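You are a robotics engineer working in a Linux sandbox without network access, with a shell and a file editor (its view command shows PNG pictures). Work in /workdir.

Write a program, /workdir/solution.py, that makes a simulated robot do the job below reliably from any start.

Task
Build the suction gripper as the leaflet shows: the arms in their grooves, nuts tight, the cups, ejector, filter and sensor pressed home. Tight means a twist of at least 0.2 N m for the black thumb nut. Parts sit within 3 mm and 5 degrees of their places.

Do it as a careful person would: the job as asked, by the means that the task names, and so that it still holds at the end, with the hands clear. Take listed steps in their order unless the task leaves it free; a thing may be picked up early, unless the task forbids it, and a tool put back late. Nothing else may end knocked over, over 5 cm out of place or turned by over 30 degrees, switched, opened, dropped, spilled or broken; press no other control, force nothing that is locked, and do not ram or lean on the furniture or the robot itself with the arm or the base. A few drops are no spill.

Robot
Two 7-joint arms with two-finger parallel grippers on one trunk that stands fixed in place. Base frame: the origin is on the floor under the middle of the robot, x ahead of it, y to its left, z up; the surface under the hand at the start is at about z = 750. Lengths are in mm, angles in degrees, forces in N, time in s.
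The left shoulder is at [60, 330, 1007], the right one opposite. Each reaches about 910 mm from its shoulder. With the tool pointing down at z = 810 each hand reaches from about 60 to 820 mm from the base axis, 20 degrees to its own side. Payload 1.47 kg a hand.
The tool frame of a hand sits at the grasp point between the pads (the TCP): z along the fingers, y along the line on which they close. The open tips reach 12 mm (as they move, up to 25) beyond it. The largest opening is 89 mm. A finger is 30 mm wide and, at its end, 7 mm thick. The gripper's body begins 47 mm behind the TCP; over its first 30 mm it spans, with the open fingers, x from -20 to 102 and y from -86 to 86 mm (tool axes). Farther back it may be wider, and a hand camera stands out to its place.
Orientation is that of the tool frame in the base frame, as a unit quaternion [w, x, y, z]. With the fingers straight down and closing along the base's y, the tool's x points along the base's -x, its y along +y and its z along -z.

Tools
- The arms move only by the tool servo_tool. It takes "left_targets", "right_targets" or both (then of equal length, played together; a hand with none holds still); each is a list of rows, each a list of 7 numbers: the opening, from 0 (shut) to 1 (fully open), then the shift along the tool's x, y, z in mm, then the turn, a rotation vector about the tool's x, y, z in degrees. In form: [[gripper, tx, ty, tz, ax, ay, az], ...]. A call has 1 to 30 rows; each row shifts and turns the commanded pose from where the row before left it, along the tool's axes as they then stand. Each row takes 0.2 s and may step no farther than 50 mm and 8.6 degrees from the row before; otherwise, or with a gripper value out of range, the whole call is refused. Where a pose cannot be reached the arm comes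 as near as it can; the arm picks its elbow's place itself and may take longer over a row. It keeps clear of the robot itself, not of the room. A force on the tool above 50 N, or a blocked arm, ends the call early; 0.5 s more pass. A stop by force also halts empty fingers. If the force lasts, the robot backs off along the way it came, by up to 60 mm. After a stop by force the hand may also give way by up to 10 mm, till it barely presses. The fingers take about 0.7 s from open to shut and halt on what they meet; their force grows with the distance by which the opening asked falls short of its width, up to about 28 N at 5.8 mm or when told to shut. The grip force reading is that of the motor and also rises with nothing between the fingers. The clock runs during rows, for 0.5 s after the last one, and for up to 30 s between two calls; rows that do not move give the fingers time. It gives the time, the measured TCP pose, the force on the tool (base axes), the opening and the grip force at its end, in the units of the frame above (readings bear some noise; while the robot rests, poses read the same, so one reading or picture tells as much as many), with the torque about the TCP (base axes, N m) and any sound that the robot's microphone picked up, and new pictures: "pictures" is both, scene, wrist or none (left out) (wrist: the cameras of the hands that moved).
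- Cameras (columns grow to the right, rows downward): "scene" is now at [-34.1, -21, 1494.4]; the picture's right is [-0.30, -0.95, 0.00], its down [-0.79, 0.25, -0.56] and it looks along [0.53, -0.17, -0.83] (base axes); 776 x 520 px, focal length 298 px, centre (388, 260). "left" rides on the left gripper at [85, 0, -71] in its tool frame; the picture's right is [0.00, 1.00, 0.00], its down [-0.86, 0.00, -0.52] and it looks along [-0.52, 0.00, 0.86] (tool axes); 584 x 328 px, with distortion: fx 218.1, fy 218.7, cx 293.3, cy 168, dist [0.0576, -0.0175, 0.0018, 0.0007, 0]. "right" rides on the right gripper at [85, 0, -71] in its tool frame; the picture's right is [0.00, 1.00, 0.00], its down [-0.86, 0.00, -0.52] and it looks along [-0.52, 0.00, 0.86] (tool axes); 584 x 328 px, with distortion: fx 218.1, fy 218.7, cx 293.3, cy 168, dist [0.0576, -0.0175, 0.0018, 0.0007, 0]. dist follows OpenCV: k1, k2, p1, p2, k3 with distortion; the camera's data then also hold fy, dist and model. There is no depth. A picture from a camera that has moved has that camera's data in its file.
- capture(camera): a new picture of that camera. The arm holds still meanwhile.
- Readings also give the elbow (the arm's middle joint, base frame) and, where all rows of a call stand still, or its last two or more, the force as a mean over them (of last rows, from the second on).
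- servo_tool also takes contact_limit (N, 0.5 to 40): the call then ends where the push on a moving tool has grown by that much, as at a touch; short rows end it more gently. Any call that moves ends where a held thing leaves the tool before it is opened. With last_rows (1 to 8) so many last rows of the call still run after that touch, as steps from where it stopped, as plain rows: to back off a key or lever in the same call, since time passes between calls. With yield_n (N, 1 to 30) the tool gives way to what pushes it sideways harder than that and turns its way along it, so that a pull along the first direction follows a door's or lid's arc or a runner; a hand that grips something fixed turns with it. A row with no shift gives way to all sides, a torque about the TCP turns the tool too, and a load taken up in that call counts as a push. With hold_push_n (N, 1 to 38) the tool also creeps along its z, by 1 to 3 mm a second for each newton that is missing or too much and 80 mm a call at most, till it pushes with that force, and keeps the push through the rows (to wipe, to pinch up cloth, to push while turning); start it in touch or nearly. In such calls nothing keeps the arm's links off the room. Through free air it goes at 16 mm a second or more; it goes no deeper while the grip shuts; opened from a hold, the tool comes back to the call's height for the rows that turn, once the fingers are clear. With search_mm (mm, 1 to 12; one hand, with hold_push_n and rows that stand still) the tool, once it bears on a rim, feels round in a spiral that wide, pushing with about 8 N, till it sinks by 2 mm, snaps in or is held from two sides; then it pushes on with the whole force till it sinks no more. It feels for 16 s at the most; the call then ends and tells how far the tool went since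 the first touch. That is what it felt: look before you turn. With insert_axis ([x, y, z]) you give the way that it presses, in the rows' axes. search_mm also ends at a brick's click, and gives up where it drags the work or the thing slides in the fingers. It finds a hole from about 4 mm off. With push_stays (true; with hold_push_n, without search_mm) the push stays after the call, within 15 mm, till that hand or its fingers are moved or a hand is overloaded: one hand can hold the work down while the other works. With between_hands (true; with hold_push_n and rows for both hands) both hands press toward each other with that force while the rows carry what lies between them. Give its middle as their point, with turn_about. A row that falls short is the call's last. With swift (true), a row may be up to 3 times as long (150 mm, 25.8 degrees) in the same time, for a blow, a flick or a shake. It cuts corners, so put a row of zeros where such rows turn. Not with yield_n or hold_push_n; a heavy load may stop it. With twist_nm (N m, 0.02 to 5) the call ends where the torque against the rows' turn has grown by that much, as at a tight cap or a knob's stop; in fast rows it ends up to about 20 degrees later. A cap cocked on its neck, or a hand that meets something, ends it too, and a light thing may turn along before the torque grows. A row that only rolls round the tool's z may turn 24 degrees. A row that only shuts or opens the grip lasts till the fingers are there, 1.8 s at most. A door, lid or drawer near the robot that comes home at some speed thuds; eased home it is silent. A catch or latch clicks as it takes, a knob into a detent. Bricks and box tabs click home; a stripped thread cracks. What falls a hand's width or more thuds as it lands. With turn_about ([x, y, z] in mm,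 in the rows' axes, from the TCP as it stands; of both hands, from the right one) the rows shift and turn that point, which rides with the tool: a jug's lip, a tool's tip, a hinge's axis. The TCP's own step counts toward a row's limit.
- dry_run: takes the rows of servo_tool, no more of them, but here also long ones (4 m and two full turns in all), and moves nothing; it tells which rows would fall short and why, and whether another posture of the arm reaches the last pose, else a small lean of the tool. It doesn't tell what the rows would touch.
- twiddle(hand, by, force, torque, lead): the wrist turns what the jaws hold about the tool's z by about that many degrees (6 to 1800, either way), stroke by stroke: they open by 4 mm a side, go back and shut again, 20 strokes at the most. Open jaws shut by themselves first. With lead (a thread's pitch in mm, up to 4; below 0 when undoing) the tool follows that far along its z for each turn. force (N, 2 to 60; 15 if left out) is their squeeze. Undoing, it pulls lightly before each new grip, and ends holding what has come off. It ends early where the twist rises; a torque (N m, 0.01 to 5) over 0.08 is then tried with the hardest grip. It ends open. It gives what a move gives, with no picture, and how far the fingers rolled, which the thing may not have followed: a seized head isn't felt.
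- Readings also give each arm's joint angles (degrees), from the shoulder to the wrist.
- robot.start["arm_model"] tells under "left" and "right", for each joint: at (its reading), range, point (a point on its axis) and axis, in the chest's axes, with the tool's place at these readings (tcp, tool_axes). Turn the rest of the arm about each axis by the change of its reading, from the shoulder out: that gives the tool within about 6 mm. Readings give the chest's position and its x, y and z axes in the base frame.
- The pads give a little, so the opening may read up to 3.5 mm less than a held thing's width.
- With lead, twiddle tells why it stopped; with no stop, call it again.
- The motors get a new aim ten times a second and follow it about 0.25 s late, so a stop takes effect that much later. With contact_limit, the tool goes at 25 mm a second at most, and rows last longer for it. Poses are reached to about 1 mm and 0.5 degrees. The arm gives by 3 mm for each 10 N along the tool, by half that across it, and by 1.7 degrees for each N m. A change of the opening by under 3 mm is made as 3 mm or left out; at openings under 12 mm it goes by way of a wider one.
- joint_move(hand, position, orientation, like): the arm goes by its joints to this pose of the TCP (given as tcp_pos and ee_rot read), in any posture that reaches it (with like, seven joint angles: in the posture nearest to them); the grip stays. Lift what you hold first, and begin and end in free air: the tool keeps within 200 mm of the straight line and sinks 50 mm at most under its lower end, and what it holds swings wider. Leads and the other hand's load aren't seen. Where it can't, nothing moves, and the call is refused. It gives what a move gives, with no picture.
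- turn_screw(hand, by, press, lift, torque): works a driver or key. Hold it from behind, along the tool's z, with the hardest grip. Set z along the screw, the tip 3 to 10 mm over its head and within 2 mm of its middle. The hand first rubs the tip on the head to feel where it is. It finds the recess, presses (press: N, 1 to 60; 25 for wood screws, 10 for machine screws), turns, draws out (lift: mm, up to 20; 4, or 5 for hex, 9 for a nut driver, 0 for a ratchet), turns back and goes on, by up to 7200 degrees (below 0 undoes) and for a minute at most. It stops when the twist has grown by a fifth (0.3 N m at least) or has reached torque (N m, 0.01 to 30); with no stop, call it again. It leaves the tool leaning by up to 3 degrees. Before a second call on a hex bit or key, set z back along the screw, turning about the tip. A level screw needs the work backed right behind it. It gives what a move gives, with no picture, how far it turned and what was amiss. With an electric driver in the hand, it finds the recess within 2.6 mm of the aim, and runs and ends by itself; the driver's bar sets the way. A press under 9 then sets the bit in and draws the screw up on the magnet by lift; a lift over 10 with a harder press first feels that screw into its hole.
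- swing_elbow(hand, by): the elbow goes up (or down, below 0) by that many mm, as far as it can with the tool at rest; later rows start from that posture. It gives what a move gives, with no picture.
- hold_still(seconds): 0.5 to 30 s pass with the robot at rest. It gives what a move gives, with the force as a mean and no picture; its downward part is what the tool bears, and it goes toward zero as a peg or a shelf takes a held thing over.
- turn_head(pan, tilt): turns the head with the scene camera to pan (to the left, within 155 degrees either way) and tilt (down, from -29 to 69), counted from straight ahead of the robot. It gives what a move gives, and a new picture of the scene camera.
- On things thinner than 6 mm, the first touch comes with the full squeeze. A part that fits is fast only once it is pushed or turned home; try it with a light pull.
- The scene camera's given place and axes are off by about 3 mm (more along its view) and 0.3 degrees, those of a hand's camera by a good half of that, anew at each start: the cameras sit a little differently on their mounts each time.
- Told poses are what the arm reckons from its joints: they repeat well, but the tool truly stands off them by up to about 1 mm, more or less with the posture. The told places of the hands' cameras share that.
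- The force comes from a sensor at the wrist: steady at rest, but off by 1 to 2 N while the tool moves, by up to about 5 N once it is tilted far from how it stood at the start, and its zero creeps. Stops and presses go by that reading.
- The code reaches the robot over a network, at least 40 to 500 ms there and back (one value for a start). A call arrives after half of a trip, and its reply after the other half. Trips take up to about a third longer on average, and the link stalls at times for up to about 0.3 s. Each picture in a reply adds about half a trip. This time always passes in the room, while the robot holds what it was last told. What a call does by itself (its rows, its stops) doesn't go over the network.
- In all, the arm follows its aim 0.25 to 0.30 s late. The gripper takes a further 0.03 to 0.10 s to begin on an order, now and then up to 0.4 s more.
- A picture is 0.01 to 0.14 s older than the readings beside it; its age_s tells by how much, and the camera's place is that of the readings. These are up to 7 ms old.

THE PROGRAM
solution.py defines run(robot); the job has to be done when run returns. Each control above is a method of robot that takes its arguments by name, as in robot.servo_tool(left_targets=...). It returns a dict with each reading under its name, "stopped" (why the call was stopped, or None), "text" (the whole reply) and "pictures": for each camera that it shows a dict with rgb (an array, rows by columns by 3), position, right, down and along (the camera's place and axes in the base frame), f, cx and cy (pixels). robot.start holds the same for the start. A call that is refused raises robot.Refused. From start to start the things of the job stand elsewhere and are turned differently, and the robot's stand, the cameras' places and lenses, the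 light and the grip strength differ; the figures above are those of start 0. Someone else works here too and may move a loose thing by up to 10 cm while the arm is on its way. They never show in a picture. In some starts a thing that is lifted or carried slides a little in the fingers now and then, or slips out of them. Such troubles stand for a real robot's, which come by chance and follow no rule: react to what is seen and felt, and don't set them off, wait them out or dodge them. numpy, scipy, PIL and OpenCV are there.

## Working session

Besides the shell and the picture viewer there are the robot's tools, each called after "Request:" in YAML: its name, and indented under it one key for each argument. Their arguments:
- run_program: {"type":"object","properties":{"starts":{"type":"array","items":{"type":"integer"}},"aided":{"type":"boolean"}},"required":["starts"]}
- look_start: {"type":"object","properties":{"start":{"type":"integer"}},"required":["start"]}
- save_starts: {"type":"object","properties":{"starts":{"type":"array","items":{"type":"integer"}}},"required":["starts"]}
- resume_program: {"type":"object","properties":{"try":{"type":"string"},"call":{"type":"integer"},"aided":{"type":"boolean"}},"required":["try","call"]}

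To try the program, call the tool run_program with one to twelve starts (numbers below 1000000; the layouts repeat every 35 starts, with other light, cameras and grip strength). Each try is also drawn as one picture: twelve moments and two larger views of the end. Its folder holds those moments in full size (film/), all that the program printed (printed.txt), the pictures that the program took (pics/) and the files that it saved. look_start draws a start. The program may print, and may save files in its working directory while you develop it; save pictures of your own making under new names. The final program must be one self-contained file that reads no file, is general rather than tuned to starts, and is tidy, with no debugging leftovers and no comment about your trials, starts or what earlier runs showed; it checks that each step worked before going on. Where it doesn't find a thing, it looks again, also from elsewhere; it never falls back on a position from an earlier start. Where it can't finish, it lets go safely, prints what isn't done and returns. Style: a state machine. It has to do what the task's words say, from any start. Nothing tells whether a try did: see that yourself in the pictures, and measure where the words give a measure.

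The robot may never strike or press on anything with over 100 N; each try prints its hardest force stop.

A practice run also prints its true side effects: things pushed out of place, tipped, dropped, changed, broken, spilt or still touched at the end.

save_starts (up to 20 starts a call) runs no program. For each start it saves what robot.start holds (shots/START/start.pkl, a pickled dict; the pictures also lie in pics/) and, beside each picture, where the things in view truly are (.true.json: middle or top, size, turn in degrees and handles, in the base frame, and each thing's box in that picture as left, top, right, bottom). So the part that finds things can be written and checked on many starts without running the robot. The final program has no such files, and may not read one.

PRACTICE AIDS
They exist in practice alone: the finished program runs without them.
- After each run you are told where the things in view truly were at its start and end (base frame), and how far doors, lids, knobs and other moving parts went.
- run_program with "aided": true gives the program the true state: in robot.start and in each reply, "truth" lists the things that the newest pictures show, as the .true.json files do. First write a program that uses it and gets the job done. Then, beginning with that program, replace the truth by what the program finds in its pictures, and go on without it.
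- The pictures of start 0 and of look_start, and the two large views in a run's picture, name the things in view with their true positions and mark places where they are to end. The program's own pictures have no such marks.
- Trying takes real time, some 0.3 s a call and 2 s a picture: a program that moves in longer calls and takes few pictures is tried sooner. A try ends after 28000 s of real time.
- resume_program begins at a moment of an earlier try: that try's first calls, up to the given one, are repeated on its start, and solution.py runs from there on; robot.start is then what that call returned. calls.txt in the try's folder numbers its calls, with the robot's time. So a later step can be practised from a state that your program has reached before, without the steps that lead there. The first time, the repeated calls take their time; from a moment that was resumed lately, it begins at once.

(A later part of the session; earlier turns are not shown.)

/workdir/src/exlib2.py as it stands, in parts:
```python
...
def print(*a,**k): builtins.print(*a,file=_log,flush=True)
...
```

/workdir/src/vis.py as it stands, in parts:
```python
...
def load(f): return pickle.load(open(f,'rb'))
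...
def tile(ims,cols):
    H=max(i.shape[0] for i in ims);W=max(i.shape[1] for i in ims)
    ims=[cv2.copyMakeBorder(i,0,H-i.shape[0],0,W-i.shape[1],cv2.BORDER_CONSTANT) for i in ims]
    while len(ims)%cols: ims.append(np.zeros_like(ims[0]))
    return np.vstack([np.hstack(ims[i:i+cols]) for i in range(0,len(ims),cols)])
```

```bash
cd /workdir
python - <<'E'
import sys; sys.path.insert(0,'src')
from vis import *
d='runs/010_start52/'
ims=[np.ascontiguousarray(load(d+f'{n}.pkl')['rgb'][...,::-1]) for n in ('leaf0','leaf1','leaf2')]
for n in ('rest0','rest1'):
    c=load(d+n+'.pkl')
    ims.append(np.ascontiguousarray(c['rgb'][...,::-1]))
cv2.imwrite('tmp/g.png',tile(ims,3))
for t in load(d+'leaf0.pkl')['truth']:
    if 'leaf' in t['name'] or 'shirt' in t['name'] or 'board' in t['name']: print(t)
import glob
for f in glob.glob('runs/008_start26/*.pkl')[:30]:
    for t in load(f)['truth']:
        if 'leaf' in t['name'] or 'shirt' in t['name'] or 'board' in t['name']: print(f,t)
E
```

```text
runs/008_start26/b2held.pkl {'name': 'white antistatic t-shirt', 'centre': [598.0, -571.0, 793.0], 'corners': [[686.0, -503.0, 804.0], [485.0, -501.0, 753.0], [521.0, -693.0, 752.0], [722.0, -619.0, 755.0]], 'top_z': 880.0, 'own_corners': [[473.0, -577.0, 759.0], [618.0, -554.0, 752.0], [501.0, -676.0, 753.0], [516.0, -508.0, 751.0]], 'lies_open': 0.13, 'neck': [725.0, -599.0, 763.0]}
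```

View /workdir/tmp/g.png

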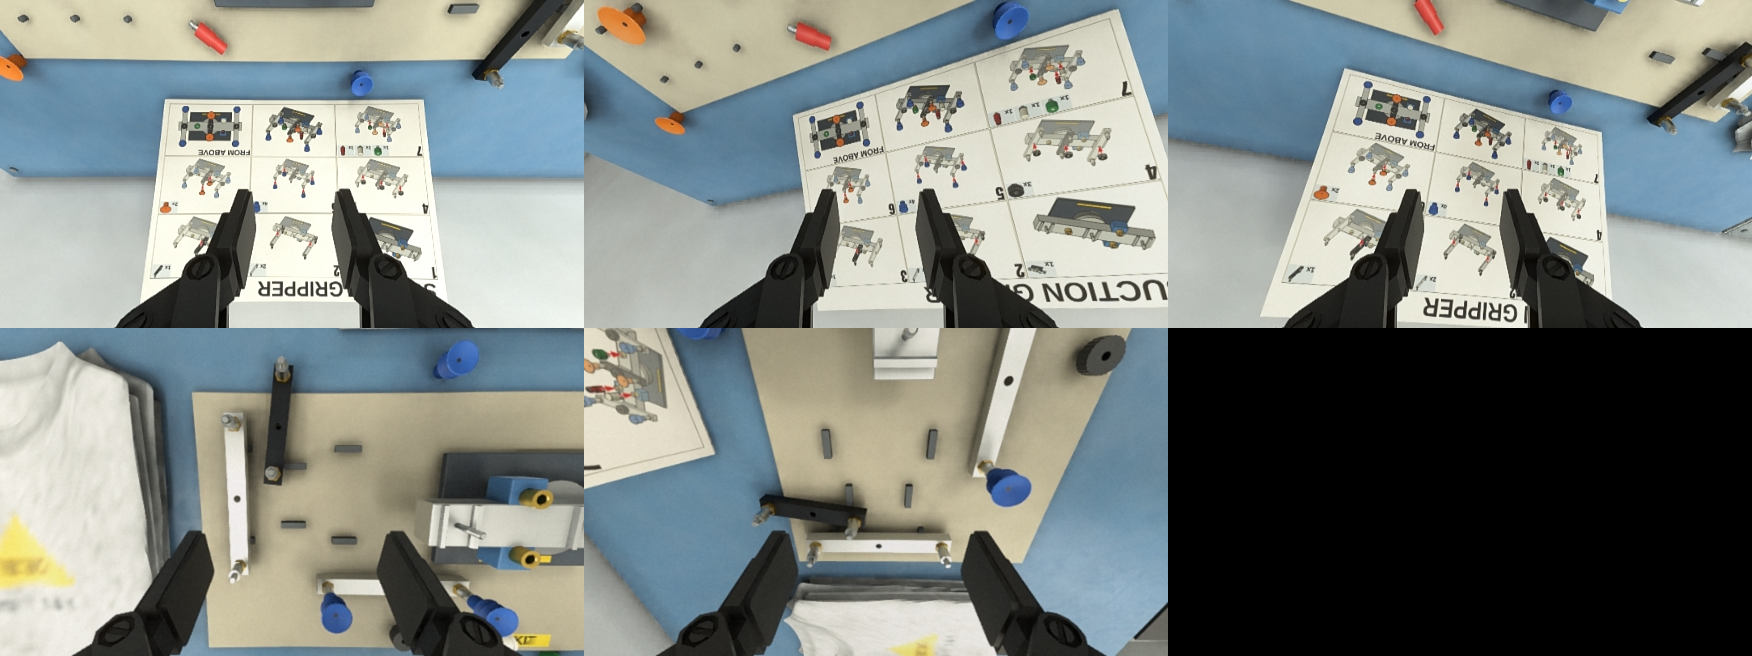

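```bash
cd /workdir; ls; ls src tmp data runs
```

```text
data
pics
runs
shots
solution.py
src
start0
tmp
data:
r5
s0
s1
s10
s11
s12
s13
s14
s15
s16
s17
s18
s19
s2
s20
s21
s22
s23
s24
s25
s26
s27
s28
s29
s3
s30
s31
s32
s33
s34
s4
s5
s6
s7
s8
s9

runs:
002_start1
004_start8
005_start8
006_start0
006_start1
006_start11
006_start23
007_start26
008_start26
008_start61
009_start131
009_start166
009_start201
009_start26
009_start61
009_start96
010_start122
010_start17
010_start52
010_start87

src:
a_geom.py
exlib.py
exlib2.py
vis.py

tmp:
bodyfit.pkl
dimfit.py
ex1.py
ex2.py
ex3.py
ex4.py
ex5.py
ex6.py
ex7.py
f_black_nut.png
f_blue_cup.png
f_green_sensor.png
f_orange_cup.png
f_red_ejector.png
f_white_filter.png
g.png
g2.png
grid.py
m0.png
m1.png
mats.py
mont.py
show.py
t.py
t2.py
t3.py
t4.py
t5.py
tab.py
truth0.pkl
```

```bash
cd /workdir; cat src/a_geom.py; cat src/exlib.py; cat src/exlib2.py; cat src/vis.py; cat tmp/show.py
```

```text
"""Builds the suction gripper of the leaflet with two arms, from pictures and touch."""
import itertools

import cv2
import numpy as np
from scipy.spatial.transform import Rotation

cv2.setNumThreads(1)

# ---------------------------------------------------------------- geometry

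X, Y, Z = np.eye(3)
HANDS = ('left', 'right')


def vec(*values):
    return np.array(values, float)


def norm(v):
    return np.sqrt((np.asarray(v) ** 2).sum(-1))


def unit(v):
    return v / np.maximum(norm(v), 1e-9)[..., None]


def angle(a, b):
    return np.degrees(np.arccos(np.clip((unit(a) * unit(b)).sum(-1), -1, 1)))


def turn(rotvec):
    """Rotation matrix of a rotation vector in degrees."""
    return Rotation.from_rotvec(np.radians(rotvec)).as_matrix()


def turn_of(matrix):
    return Rotation.from_matrix(matrix).as_rotvec(degrees=True)


def turn_between(a, b):
    axis = np.cross(a, b)
    if norm(axis) < 1e-6:
        axis = np.cross(a, X if abs(a[0]) < 0.7 else Y)
    return turn(unit(axis) * angle(a, b))


def heading(degrees):
    a = np.radians(degrees)
    return np.stack([np.cos(a), np.sin(a), np.zeros_like(a)], -1)


def bearing(v):
    return np.degrees(np.arctan2(v[..., 1], v[..., 0]))


class Pose:
    """A rigid placement; pose @ pose chains, pose(points) carries points."""

    def __init__(self, rot=None, pos=(0, 0, 0)):
        self.rot = np.eye(3) if rot is None else np.array(rot, float)
        self.pos = np.array(pos, float)

    def __matmul__(self, other):
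        return Pose(self.rot @ other.rot, self(other.pos))

    def __call__(self, points):
        return np.asarray(points) @ self.rot.T + self.pos

    def inverse(self):
        return Pose(self.rot.T, -self.pos @ self.rot)

    def shifted(self, by):
        return Pose(self.rot, self.pos + by)

    def turned(self, rot, about):
        return Pose(rot @ self.rot, about + rot @ (self.pos - about))

    @property
    def axis(self):
        return self.rot[:, 2]


class Solid:
    """Boxes (x0, x1, y0, y1, z0, z1, material) and upright cones (x, y, z0, z1, r0, r1, material)."""

    def __init__(self, boxes=(), cones=(), spacing=2.5):
        self.boxes = np.array(boxes, float).reshape(-1, 7)
        self.cones = np.array(cones, float).reshape(-1, 7)
        self.material = np.r_[self.boxes[:, 6], self.cones[:, 6]].astype(np.uint8)
        x, y, z0, z1, r0, r1 = self.cones[:, :6].T
        r = np.maximum(r0, r1)
        self.bounds = np.r_[self.boxes[:, :6], np.c_[x - r, x + r, y - r, y + r, z0, z1]].reshape(-1, 3, 2)
        self.corners = np.stack([self.bounds[:, (0, 1, 2), pick]
                                 for pick in itertools.product((0, 1), repeat=3)], 1)
        low, high = self.bounds[..., 0].min(0), self.bounds[..., 1].max(0)
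        self.middle, self.radius = (low + high) / 2, norm(high - low) / 2
        self.spacing = spacing
        self._rims = None
        self._skin = {}

    def _steps(self, length, spacing=None):
        count = max(1, int(length / (spacing or self.spacing) + 0.37))
        return (np.arange(count) + 0.5) / count

    def _sharp_edges(self):
        points, tangents, owners = [], [], []
        for i, bounds in enumerate(self.bounds[:len(self.boxes)]):
            for a in range(3):
                b, c = (a + 1) % 3, (a + 2) % 3
                length = bounds[a, 1] - bounds[a, 0]
                if length < 1:
                    continue
                for j, k in itertools.product((0, 1), repeat=2):
                    line = np.zeros((len(self._steps(length)), 3))
                    line[:, a] = bounds[a, 0] + length * self._steps(length)
                    line[:, b], line[:, c] = bounds[b, j], bounds[c, k]
                    points.append(line)
                    tangents.append(np.tile(np.eye(3)[a], (len(line), 1)))
                    owners.append(np.full(len(line), i))
        for i, (x, y, z0, z1, r0, r1, _) in enumerate(self.cones):
            for z, r in ((z1, r1), (z0, r0))[:1 if z1 - z0 < 0.5 else 2]:
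                out = heading(360 * self._steps(max(2 * np.pi * r, 12 * self.spacing)))
                points.append(vec(x, y, z) + r * out)
                tangents.append(np.cross(Z, out))
                owners.append(np.full(len(out), i + len(self.boxes)))
        flanks = [(i, s) for i, c in enumerate(self.cones) if c[3] - c[2] > 1 for s in self._steps(c[3] - c[2])]
        return np.vstack(points), np.vstack(tangents), np.concatenate(owners), np.array(flanks).reshape(-1, 2)

    def edges(self, eye):
        """Points, tangents and pieces of all edges and of the cones' outlines as seen from eye."""
        if self._rims is None:
            self._rims = self._sharp_edges()
        points, tangents, owners, flanks = self._rims
        index, share = flanks[:, 0].astype(int), flanks[:, 1]
        x, y, z0, z1, r0, r1 = self.cones[index, :6].T
        slope = (r1 - r0) / (z1 - z0)
        to_eye = np.c_[eye[0] - x, eye[1] - y]
        cosine = (r0 + slope * (eye[2] - z0)) / np.maximum(norm(to_eye), 1e-6)
        half = np.degrees(np.arccos(np.clip(cosine, -1, 1)))
        points, tangents, owners = [points], [tangents], [owners]
        for side in (-1, 1):
            out = heading(bearing(to_eye) + side * half)
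            points.append(np.c_[x, y, z0 + share * (z1 - z0)] + out * (r0 + share * (r1 - r0))[:, None])
            tangents.append(unit(Z + out * slope[:, None]))
            owners.append(index + len(self.boxes))
        return np.vstack(points), np.vstack(tangents), np.concatenate(owners)

    def skin(self, spacing):
        """Points spread over all faces."""
        if spacing not in self._skin:
            points = []
            for bounds in self.bounds[:len(self.boxes)]:
                lines = [np.linspace(lo, hi, int(np.ceil((hi - lo) / spacing)) + 1) for lo, hi in bounds]
                for a in range(3):
                    face = [bounds[b] if b == a else lines[b] for b in range(3)]
                    points.append(np.stack(np.meshgrid(*face), -1).reshape(-1, 3))
            for x, y, z0, z1, r0, r1, _ in self.cones:
                count = int(np.ceil(np.hypot(z1 - z0, r1 - r0) / spacing)) + 1
                rings = list(zip(np.linspace(z0, z1, count), np.linspace(r0, r1, count)))
                rings += [(z, r) for z, rim in ((z0, r0), (z1, r1)) for r in np.arange(0, rim, spacing)]
                points += [vec(x, y, z) + r * heading(360 * self._steps(2 * np.pi * r, spacing)) for z, r in rings]
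            self._skin[spacing] = np.unique(np.vstack(points).round(2), axis=0)
        return self._skin[spacing]

    def hit(self, eye, rays, pieces=None):
        """Distance along each ray to each piece, as pieces by rays; inf where it misses."""
        pieces = np.arange(len(self.material)) if pieces is None else np.asarray(pieces)
        count = len(self.boxes)
        eye = eye.astype(np.float32)
        dx, dy, dz = steps = np.ascontiguousarray(rays.T, np.float32) + np.float32(1e-9)
        found = []
        with np.errstate(all='ignore'):
            bounds = self.bounds[pieces[pieces < count]].astype(np.float32)
            if len(bounds):
                near, far = np.float32(0), np.float32(np.inf)
                for a in range(3):
                    t0, t1 = (bounds[:, a, :1] - eye[a]) / steps[a], (bounds[:, a, 1:] - eye[a]) / steps[a]
                    near, far = np.maximum(near, np.minimum(t0, t1)), np.minimum(far, np.maximum(t0, t1))
                found.append(np.where(near <= far, near, np.inf))
            cones = self.cones[pieces[pieces >= count] - count].astype(np.float32)
            if len(cones):
                x, y, z0, z1, r0, r1 = cones.T[:6, :, None]
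                ox, oy, slope = eye[0] - x, eye[1] - y, (r1 - r0) / (z1 - z0)
                ro = r0 + slope * (eye[2] - z0)
                a = dx * dx + dy * dy - slope * slope * dz * dz
                b = ox * dx + oy * dy - slope * ro * dz
                t = (-b - np.sqrt(b * b - a * (ox * ox + oy * oy - ro * ro))) / a
                z = eye[2] + t * dz
                flank = np.where((z >= z0) & (z <= z1) & (t > 0), t, np.inf)
                above = eye[2] > z1
                t = (np.where(above, z1, z0) - eye[2]) / dz
                on_cap = ((ox + t * dx) ** 2 + (oy + t * dy) ** 2 <= np.where(above, r1, r0) ** 2) & (t > 0)
                found.append(np.where(on_cap, np.minimum(t, flank), flank))
        return np.vstack(found)

    def cast(self, pose, eye, rays):
        """Distance and material where rays from eye meet the solid at pose."""
        t = self.hit((eye - pose.pos) @ pose.rot, rays @ pose.rot)
        first = t.argmin(0)
        return t[first, np.arange(len(first))], self.material[first]


def lathe(profile, x=0.0, y=0.0):
    """Cones of a turned shape from rows (z0, z1, r0, r1, material)."""
    return [(x, y, *row) for row in profile]
import numpy as np, time, pickle, os
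from scipy.spatial.transform import Rotation as Rot
np.set_printoptions(precision=2, suppress=True, linewidth=160)
def quat_R(q): return Rot.from_quat([q[1],q[2],q[3],q[0]]).as_matrix()
def R_quat(R):
    q=Rot.from_matrix(R).as_quat(); return [float(q[3]),float(q[0]),float(q[1]),float(q[2])]
def rv(v): return Rot.from_rotvec(np.radians(np.array(v,float))).as_matrix()
DOWN=np.diag([-1.,1,-1])
def down(yaw=0,pitch=0): return rv([0,0,yaw])@rv([0,-pitch,0])@DOWN
CAMP=np.array([85,0,-71.]); CAMA=np.array([-0.518,0,0.8554])
class Bot:
    def __init__(s,robot):
        s.r=robot; s.last=robot.start; s.grip={'left':1.,'right':1.}; s.n=0
    def pose(s,h): return quat_R(s.last[h+'_ee_rot']),np.array(s.last[h+'_tcp_pos'],float)
    def call(s,name,**k):
        t=time.time(); r=getattr(s.r,name)(**k); s.n+=1
        if 'left_tcp_pos' in r: s.last=r
        s.dt=time.time()-t
        return r
    def rows(s,R0,p0,R1,p1,g,step=45,ang=8):
        w=Rot.from_matrix(R0.T@R1).as_rotvec(degrees=True)
        n=int(max(1,np.ceil(np.linalg.norm(p1-p0)/step),np.ceil(np.linalg.norm(w)/ang)))
        out=[];R=R0
        for i in range(n):
            out.append([g]+list(map(float,R.T@(p1-p0)/n))+list(map(float,w/n))); R=R@rv(w/n)
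        return out
    def go(s,h,p=None,R=None,g=None,pictures=None,step=45,ang=8,**k):
        R0,p0=s.pose(h)
        if g is not None: s.grip[h]=g
        R=R0 if R is None else R; p=p0 if p is None else np.array(p,float)
        rows=s.rows(R0,p0,R,p,s.grip[h],step,ang)
        while rows:
            kk=dict(k)
            if pictures and len(rows)<=30: kk['pictures']=pictures
            r=s.call('servo_tool',**{h+'_targets':rows[:30]},**kk); rows=rows[30:]
            if r['stopped']: print('stopped',r['stopped']); break
        R1,p1=s.pose(h)
        print(s.n,h,'go',p,'err',p1-p,Rot.from_matrix(R1@R.T).as_rotvec(degrees=True),'F',r[h+'_force'],'w',r[h+'_grip_width'],'t',r['time_s'],'dt %.1f'%s.dt)
        return r
    def look(s,h,tgt,dist,R):
        c=np.array(tgt,float)-R@CAMA*dist
        return s.go(h,c-R@CAMP,R,pictures='wrist')
def unit(v):
    v=np.asarray(v,float); return v/np.maximum(np.linalg.norm(v,axis=-1,keepdims=True),1e-12)
SH={'left':np.array([60,330,1007.]),'right':np.array([60,-330,1007.])}
SG={'left':np.array([-1,1,-1,1,-1,1,-1.]),'right':np.ones(7)}
E_=np.array([52.5,0,293.]);F_=np.array([-77.5,0,342.5]);T_=np.array([-76,0,246.8]);R0_=np.diag([-1.,-1,1])
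LO=np.array([-175,-116,-175,-3,-175,-95,-175.]);HI=np.array([175,118,175,181,175,178,175.])
def Ry(a):
    c,s=np.cos(a),np.sin(a);o=np.zeros(np.shape(a)+(3,3));o[...,0,0]=c;o[...,2,2]=c;o[...,0,2]=s;o[...,2,0]=-s;o[...,1,1]=1;return o
def Rz(a):
    c,s=np.cos(a),np.sin(a);o=np.zeros(np.shape(a)+(3,3));o[...,0,0]=c;o[...,1,1]=c;o[...,0,1]=-s;o[...,1,0]=s;o[...,2,2]=1;return o
def fk(h,q):
    q=np.radians(np.array(q)*SG[h])
    R3=Rz(q[...,0])@Ry(q[...,1])@Rz(q[...,2]);R4=R3@Ry(q[...,3]);R6=R4@Rz(q[...,4])@Ry(q[...,5])
    el=SH[h]+R3@E_;W=el+R4@F_
    return R6@Rz(q[...,6])@R0_,W+R6@T_,el,W
def ik(h,R,p,sw=0.,flip=1):
    R=np.asarray(R);p=np.asarray(p,float);z=R[...,2];C=p-T_[2]*z-SH[h]
    a=unit(C)+np.array([0,0,-.3]);le,lf=np.linalg.norm(E_),np.linalg.norm(F_);ae,af=np.arctan2(E_[0],E_[2]),np.arctan2(F_[0],F_[2])
    for i in range(14):
        y6=unit(np.cross(a,z))*flip;x6=np.cross(y6,z);W=C+76*x6
        d=np.linalg.norm(W,axis=-1);v=W/d[...,None]
        q4=np.arccos(np.clip((d*d-le*le-lf*lf)/(2*le*lf),-1,1))+ae-af
        v3=E_+Ry(q4)@F_;av=np.arctan2(v3[...,0],v3[...,2])
        y0=unit(np.cross([0,0,1.],v));y3=np.cos(np.radians(sw))*y0+np.sin(np.radians(sw))*np.cross(v,y0)
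        R3=np.stack([np.cross(y3,v),y3,v],-1)@Ry(-av);R4=R3@Ry(q4);a=R4[...,2]
    R6=np.stack([x6,y6,z],-1);M=np.swapaxes(R4,-1,-2)@R6;N=np.swapaxes(R6,-1,-2)@R@R0_
    q5=np.arctan2(-M[...,0,1],M[...,1,1]);q6=np.arctan2(-M[...,2,0],M[...,2,2]);q7=np.arctan2(N[...,1,0],N[...,0,0])
    sg=np.where(R3[...,1,1]*0+(R3[...,0,2]*v[...,0]+R3[...,1,2]*v[...,1])>=0,1.,-1.)
    q2=sg*np.arccos(np.clip(R3[...,2,2],-1,1));q1=np.arctan2(sg*R3[...,1,2],sg*R3[...,0,2]);q3=np.arctan2(sg*R3[...,2,1],-sg*R3[...,2,0])
    q=np.degrees(np.stack([q1,q2,q3,q4,q5,q6,q7],-1))*SG[h]
    return q,le+lf-d,np.linalg.norm(fk(h,q)[1]-p,axis=-1)
def best_ik(h,R,p):
    best=None
    for flip in (1,-1):
      for sw in (0,15,-15,30,-30,45,-45):
        q,m,e=ik(h,R,p,sw,flip)
        if m<4 or e>1 or (q<LO+6).any() or (q>HI-6).any(): continue
        c=abs(sw)+(flip<0)*50+max(0,15-abs(q[5]))*5
        if best is None or c<best[0]: best=(c,q)
    return None if best is None else best[1]
def jm(b,h,p,R):
    q=best_ik(h,R,p)
    if q is None: print('no ik',h,p); return None
    t=b.last['time_s']
    try: r=b.call('joint_move',hand=h,position=list(map(float,p)),orientation=R_quat(R),like=list(map(float,q)))
    except b.r.Refused as e: print('refused',e); return None
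    R1,p1=b.pose(h)
    print(b.n,h,'jm',np.array(p),'err',p1-p,Rot.from_matrix(R1@R.T).as_rotvec(degrees=True),'dq',np.array(r[h+'_joint angles'])-q,'T %.1f dt %.1f'%(r['time_s']-t,b.dt),r['stopped'])
    return r
def snap(b,h,tag):
    r=b.r.capture(camera=h);b.n+=1
    d=dict(r['pictures'][h]);d['cam']=h;d['truth']=r.get('truth')
    for k in('left','right'): d['pose_'+k]=b.pose(k)+(b.last[k+'_grip_width'],)
    pickle.dump(d,open(f'{tag}.pkl','wb'))
def view(tgt,dist,az,el,roll=0):
    "tool pose whose camera looks at tgt along azimuth az, el below the horizon"
    R=down(az,90-el-31.2)
    R=rv(R@CAMA*roll)@R
    return np.array(tgt,float)-R@CAMA*dist-R@CAMP,R
import time, pickle, os, sys
exec(open('/workdir/src/a_geom.py').read())
_g={};exec(open('/workdir/src/exlib.py').read(),_g)
best_ik,down,R_quat,quat_R,view=[_g[k] for k in 'best_ik down R_quat quat_R view'.split()]
_log=open('log.txt','w');import builtins
def print(*a,**k): builtins.print(*a,file=_log,flush=True)
np.set_printoptions(precision=2, suppress=True, linewidth=160)
class H:
    def __init__(s,robot,h):
        s.r=robot;s.h=h;s.read(robot.start);s.aim=s.pose;s.g=min(1,s.w/88.8)
    def read(s,r):
        s.last=r;h=s.h;s.pose=Pose(quat_R(r[h+'_ee_rot']),r[h+'_tcp_pos']);s.w=r[h+'_grip_width'];s.F=np.array(r[h+'_force']);s.M=np.array(r[h+'_moment'])
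    def call(s,name,verbose=False,**k):
        t=time.time();t0=s.last['time_s'];r=getattr(s.r,name)(**k);s.read(r)
        txt=[l for l in r['text'].split('\n') if not any(l.startswith(p) for p in('left','right','time_s','chest','head','truth'))]
        print(name[:5],s.h[0],'T%.1f/%.1f'%(r['time_s']-t0,time.time()-t),'p',s.pose.pos,'d',s.pose.pos-s.aim.pos,turn_of(s.pose.rot@s.aim.rot.T),'F',s.F,'w',s.w,'gf',r[s.h+'_grip_force'],' | '.join(txt).replace('the force on the tool changed by as much as was asked; the commanded pose now lies on the row\'s line, as far along as the tool got','TOUCH')[:420],flush=True)
        return r
    def go(s,p=None,R=None,g=None,step=45,ang=8,still=0,**k):
        if g is not None: s.g=g
        T=Pose(s.aim.rot if R is None else R,s.aim.pos if p is None else p);w=turn_of(s.aim.rot.T@T.rot)
        n=int(max(1,np.ceil(norm(T.pos-s.aim.pos)/step),np.ceil(norm(w)/ang)));rows=[];R=s.aim.rot
        for i in range(n):
            rows.append([float(s.g),*map(float,R.T@(T.pos-s.aim.pos)/n),*map(float,w/n)]);R=R@turn(w/n)
        rows+=[[float(s.g),0,0,0,0,0,0]]*still
        s.aim=T
        while rows:
            r=s.call('servo_tool',**{s.h+'_targets':rows[:30]},**k);rows=rows[30:]
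            if r['stopped'] or 'hold_push_n' in k: s.aim=s.pose;break
        return r
    def by(s,d,**k): return s.go(s.aim.pos+d,**k)
    def jm(s,p,R):
        q=best_ik(s.h,R,np.array(p,float));old=s.aim;s.aim=Pose(R,p)
        try: return s.call('joint_move',hand=s.h,position=list(map(float,p)),orientation=R_quat(R),**({} if q is None else dict(like=list(map(float,q)))))
        except s.r.Refused as e: print('refused',e);s.aim=old
    def snap(s,tag,names=(),cam=None):
        cam=cam or s.h;r=s.r.capture(camera=cam);d=dict(r['pictures'][cam]);d['cam']=cam;d['truth']=r.get('truth');d['pose_'+s.h]=(s.pose.rot,s.pose.pos,s.w)
        pickle.dump(d,open(tag+'.pkl','wb'))
        for t in d['truth'] or []:
            if any(n in t['name'] for n in names) and norm(np.array(t['centre'])-s.pose.pos)<90: print('   ',tag,t['name'],t['centre'],t['yaw'],t['tilt'],t['foot_top_z'])
        return d
def layout():
    s=int(os.getcwd().split('start')[-1].split('_')[0]);return s,pickle.load(open('/workdir/tmp/truth0.pkl','rb'))[s%35]
import cv2, pickle, numpy as np
def load(f): return pickle.load(open(f,'rb'))
def project(c,P):
    P=np.asarray(P,float)-c['position']; x,y,z=P@c['right'],P@c['down'],P@c['along']
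    x=x/z;y=y/z
    if 'dist' in c:
        k1,k2,p1,p2,k3=c['dist'];r2=x*x+y*y;f=1+r2*(k1+r2*(k2+r2*k3))
        x,y=x*f+2*p1*x*y+p2*(r2+2*x*x),y*f+p1*(r2+2*y*y)+2*p2*x*y
    return np.stack([c['f']*x+c['cx'],c.get('fy',c['f'])*y+c['cy']],-1)
def ray(c,uv):
    uv=np.asarray(uv,float).reshape(-1,1,2)
    K=np.array([[c['f'],0,c['cx']],[0,c.get('fy',c['f']),c['cy']],[0,0,1]])
    n=cv2.undistortPoints(uv,K,np.array(c.get('dist',np.zeros(5)),float))[:,0]
    d=n[:,:1]*c['right']+n[:,1:]*c['down']+c['along']
    return d/np.linalg.norm(d,axis=1,keepdims=True)
def ortho(c,o,ex,ey,w,h,s):
    "resample picture on plane through o with axes ex,ey; w=(x0,x1), h=(y0,y1), s px/mm"
    X,Y=np.meshgrid(np.arange(w[0],w[1],1/s),np.arange(h[0],h[1],1/s))
    uv=project(c,np.array(o)+X[...,None]*np.array(ex)+Y[...,None]*np.array(ey)).astype(np.float32)
    return cv2.remap(np.ascontiguousarray(c['rgb'][...,::-1]),uv[...,0],uv[...,1],cv2.INTER_CUBIC)
def gridlines(im,w,h,s,step=10,col=(0,0,255)):
    o=im.copy()
    for x in range(int(np.ceil(w[0]/step))*step,int(w[1]),step):
        u=int(round((x-w[0])*s));cv2.line(o,(u,0),(u,im.shape[0]),col,1)
    for y in range(int(np.ceil(h[0]/step))*step,int(h[1]),step):
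        v=int(round((y-h[0])*s));cv2.line(o,(0,v),(im.shape[1],v),col,1)
    im=cv2.addWeighted(im,.7,o,.3,0)
    k=step*(1 if step*s>34 else 2)
    for x in range(int(np.ceil(w[0]/k))*k,int(w[1]),k): cv2.putText(im,str(x),(int((x-w[0])*s)-8,10),0,.38,(0,0,255),1)
    for y in range(int(np.ceil(h[0]/k))*k,int(h[1]),k): cv2.putText(im,str(y),(0,int((y-h[0])*s)+3),0,.38,(0,0,255),1)
    return im
def tile(ims,cols):
    H=max(i.shape[0] for i in ims);W=max(i.shape[1] for i in ims)
    ims=[cv2.copyMakeBorder(i,0,H-i.shape[0],0,W-i.shape[1],cv2.BORDER_CONSTANT) for i in ims]
    while len(ims)%cols: ims.append(np.zeros_like(ims[0]))
    return np.vstack([np.hstack(ims[i:i+cols]) for i in range(0,len(ims),cols)])
import sys; sys.path.insert(0,'src')
from vis import *
out,cols,sc=sys.argv[1],int(sys.argv[2]),float(sys.argv[3])
ims=[]
for f in sys.argv[4:]:
    im=np.ascontiguousarray(load(f)['rgb'][...,::-1]) if f.endswith('pkl') else cv2.imread(f)
    im=cv2.resize(im,None,fx=sc,fy=sc,interpolation=cv2.INTER_CUBIC if sc>1 else cv2.INTER_AREA)
    cv2.putText(im,f.split('/')[-1][:-4],(3,14),0,0.5,(0,0,255),1); ims.append(im)
cv2.imwrite(out,tile(ims,cols))
```

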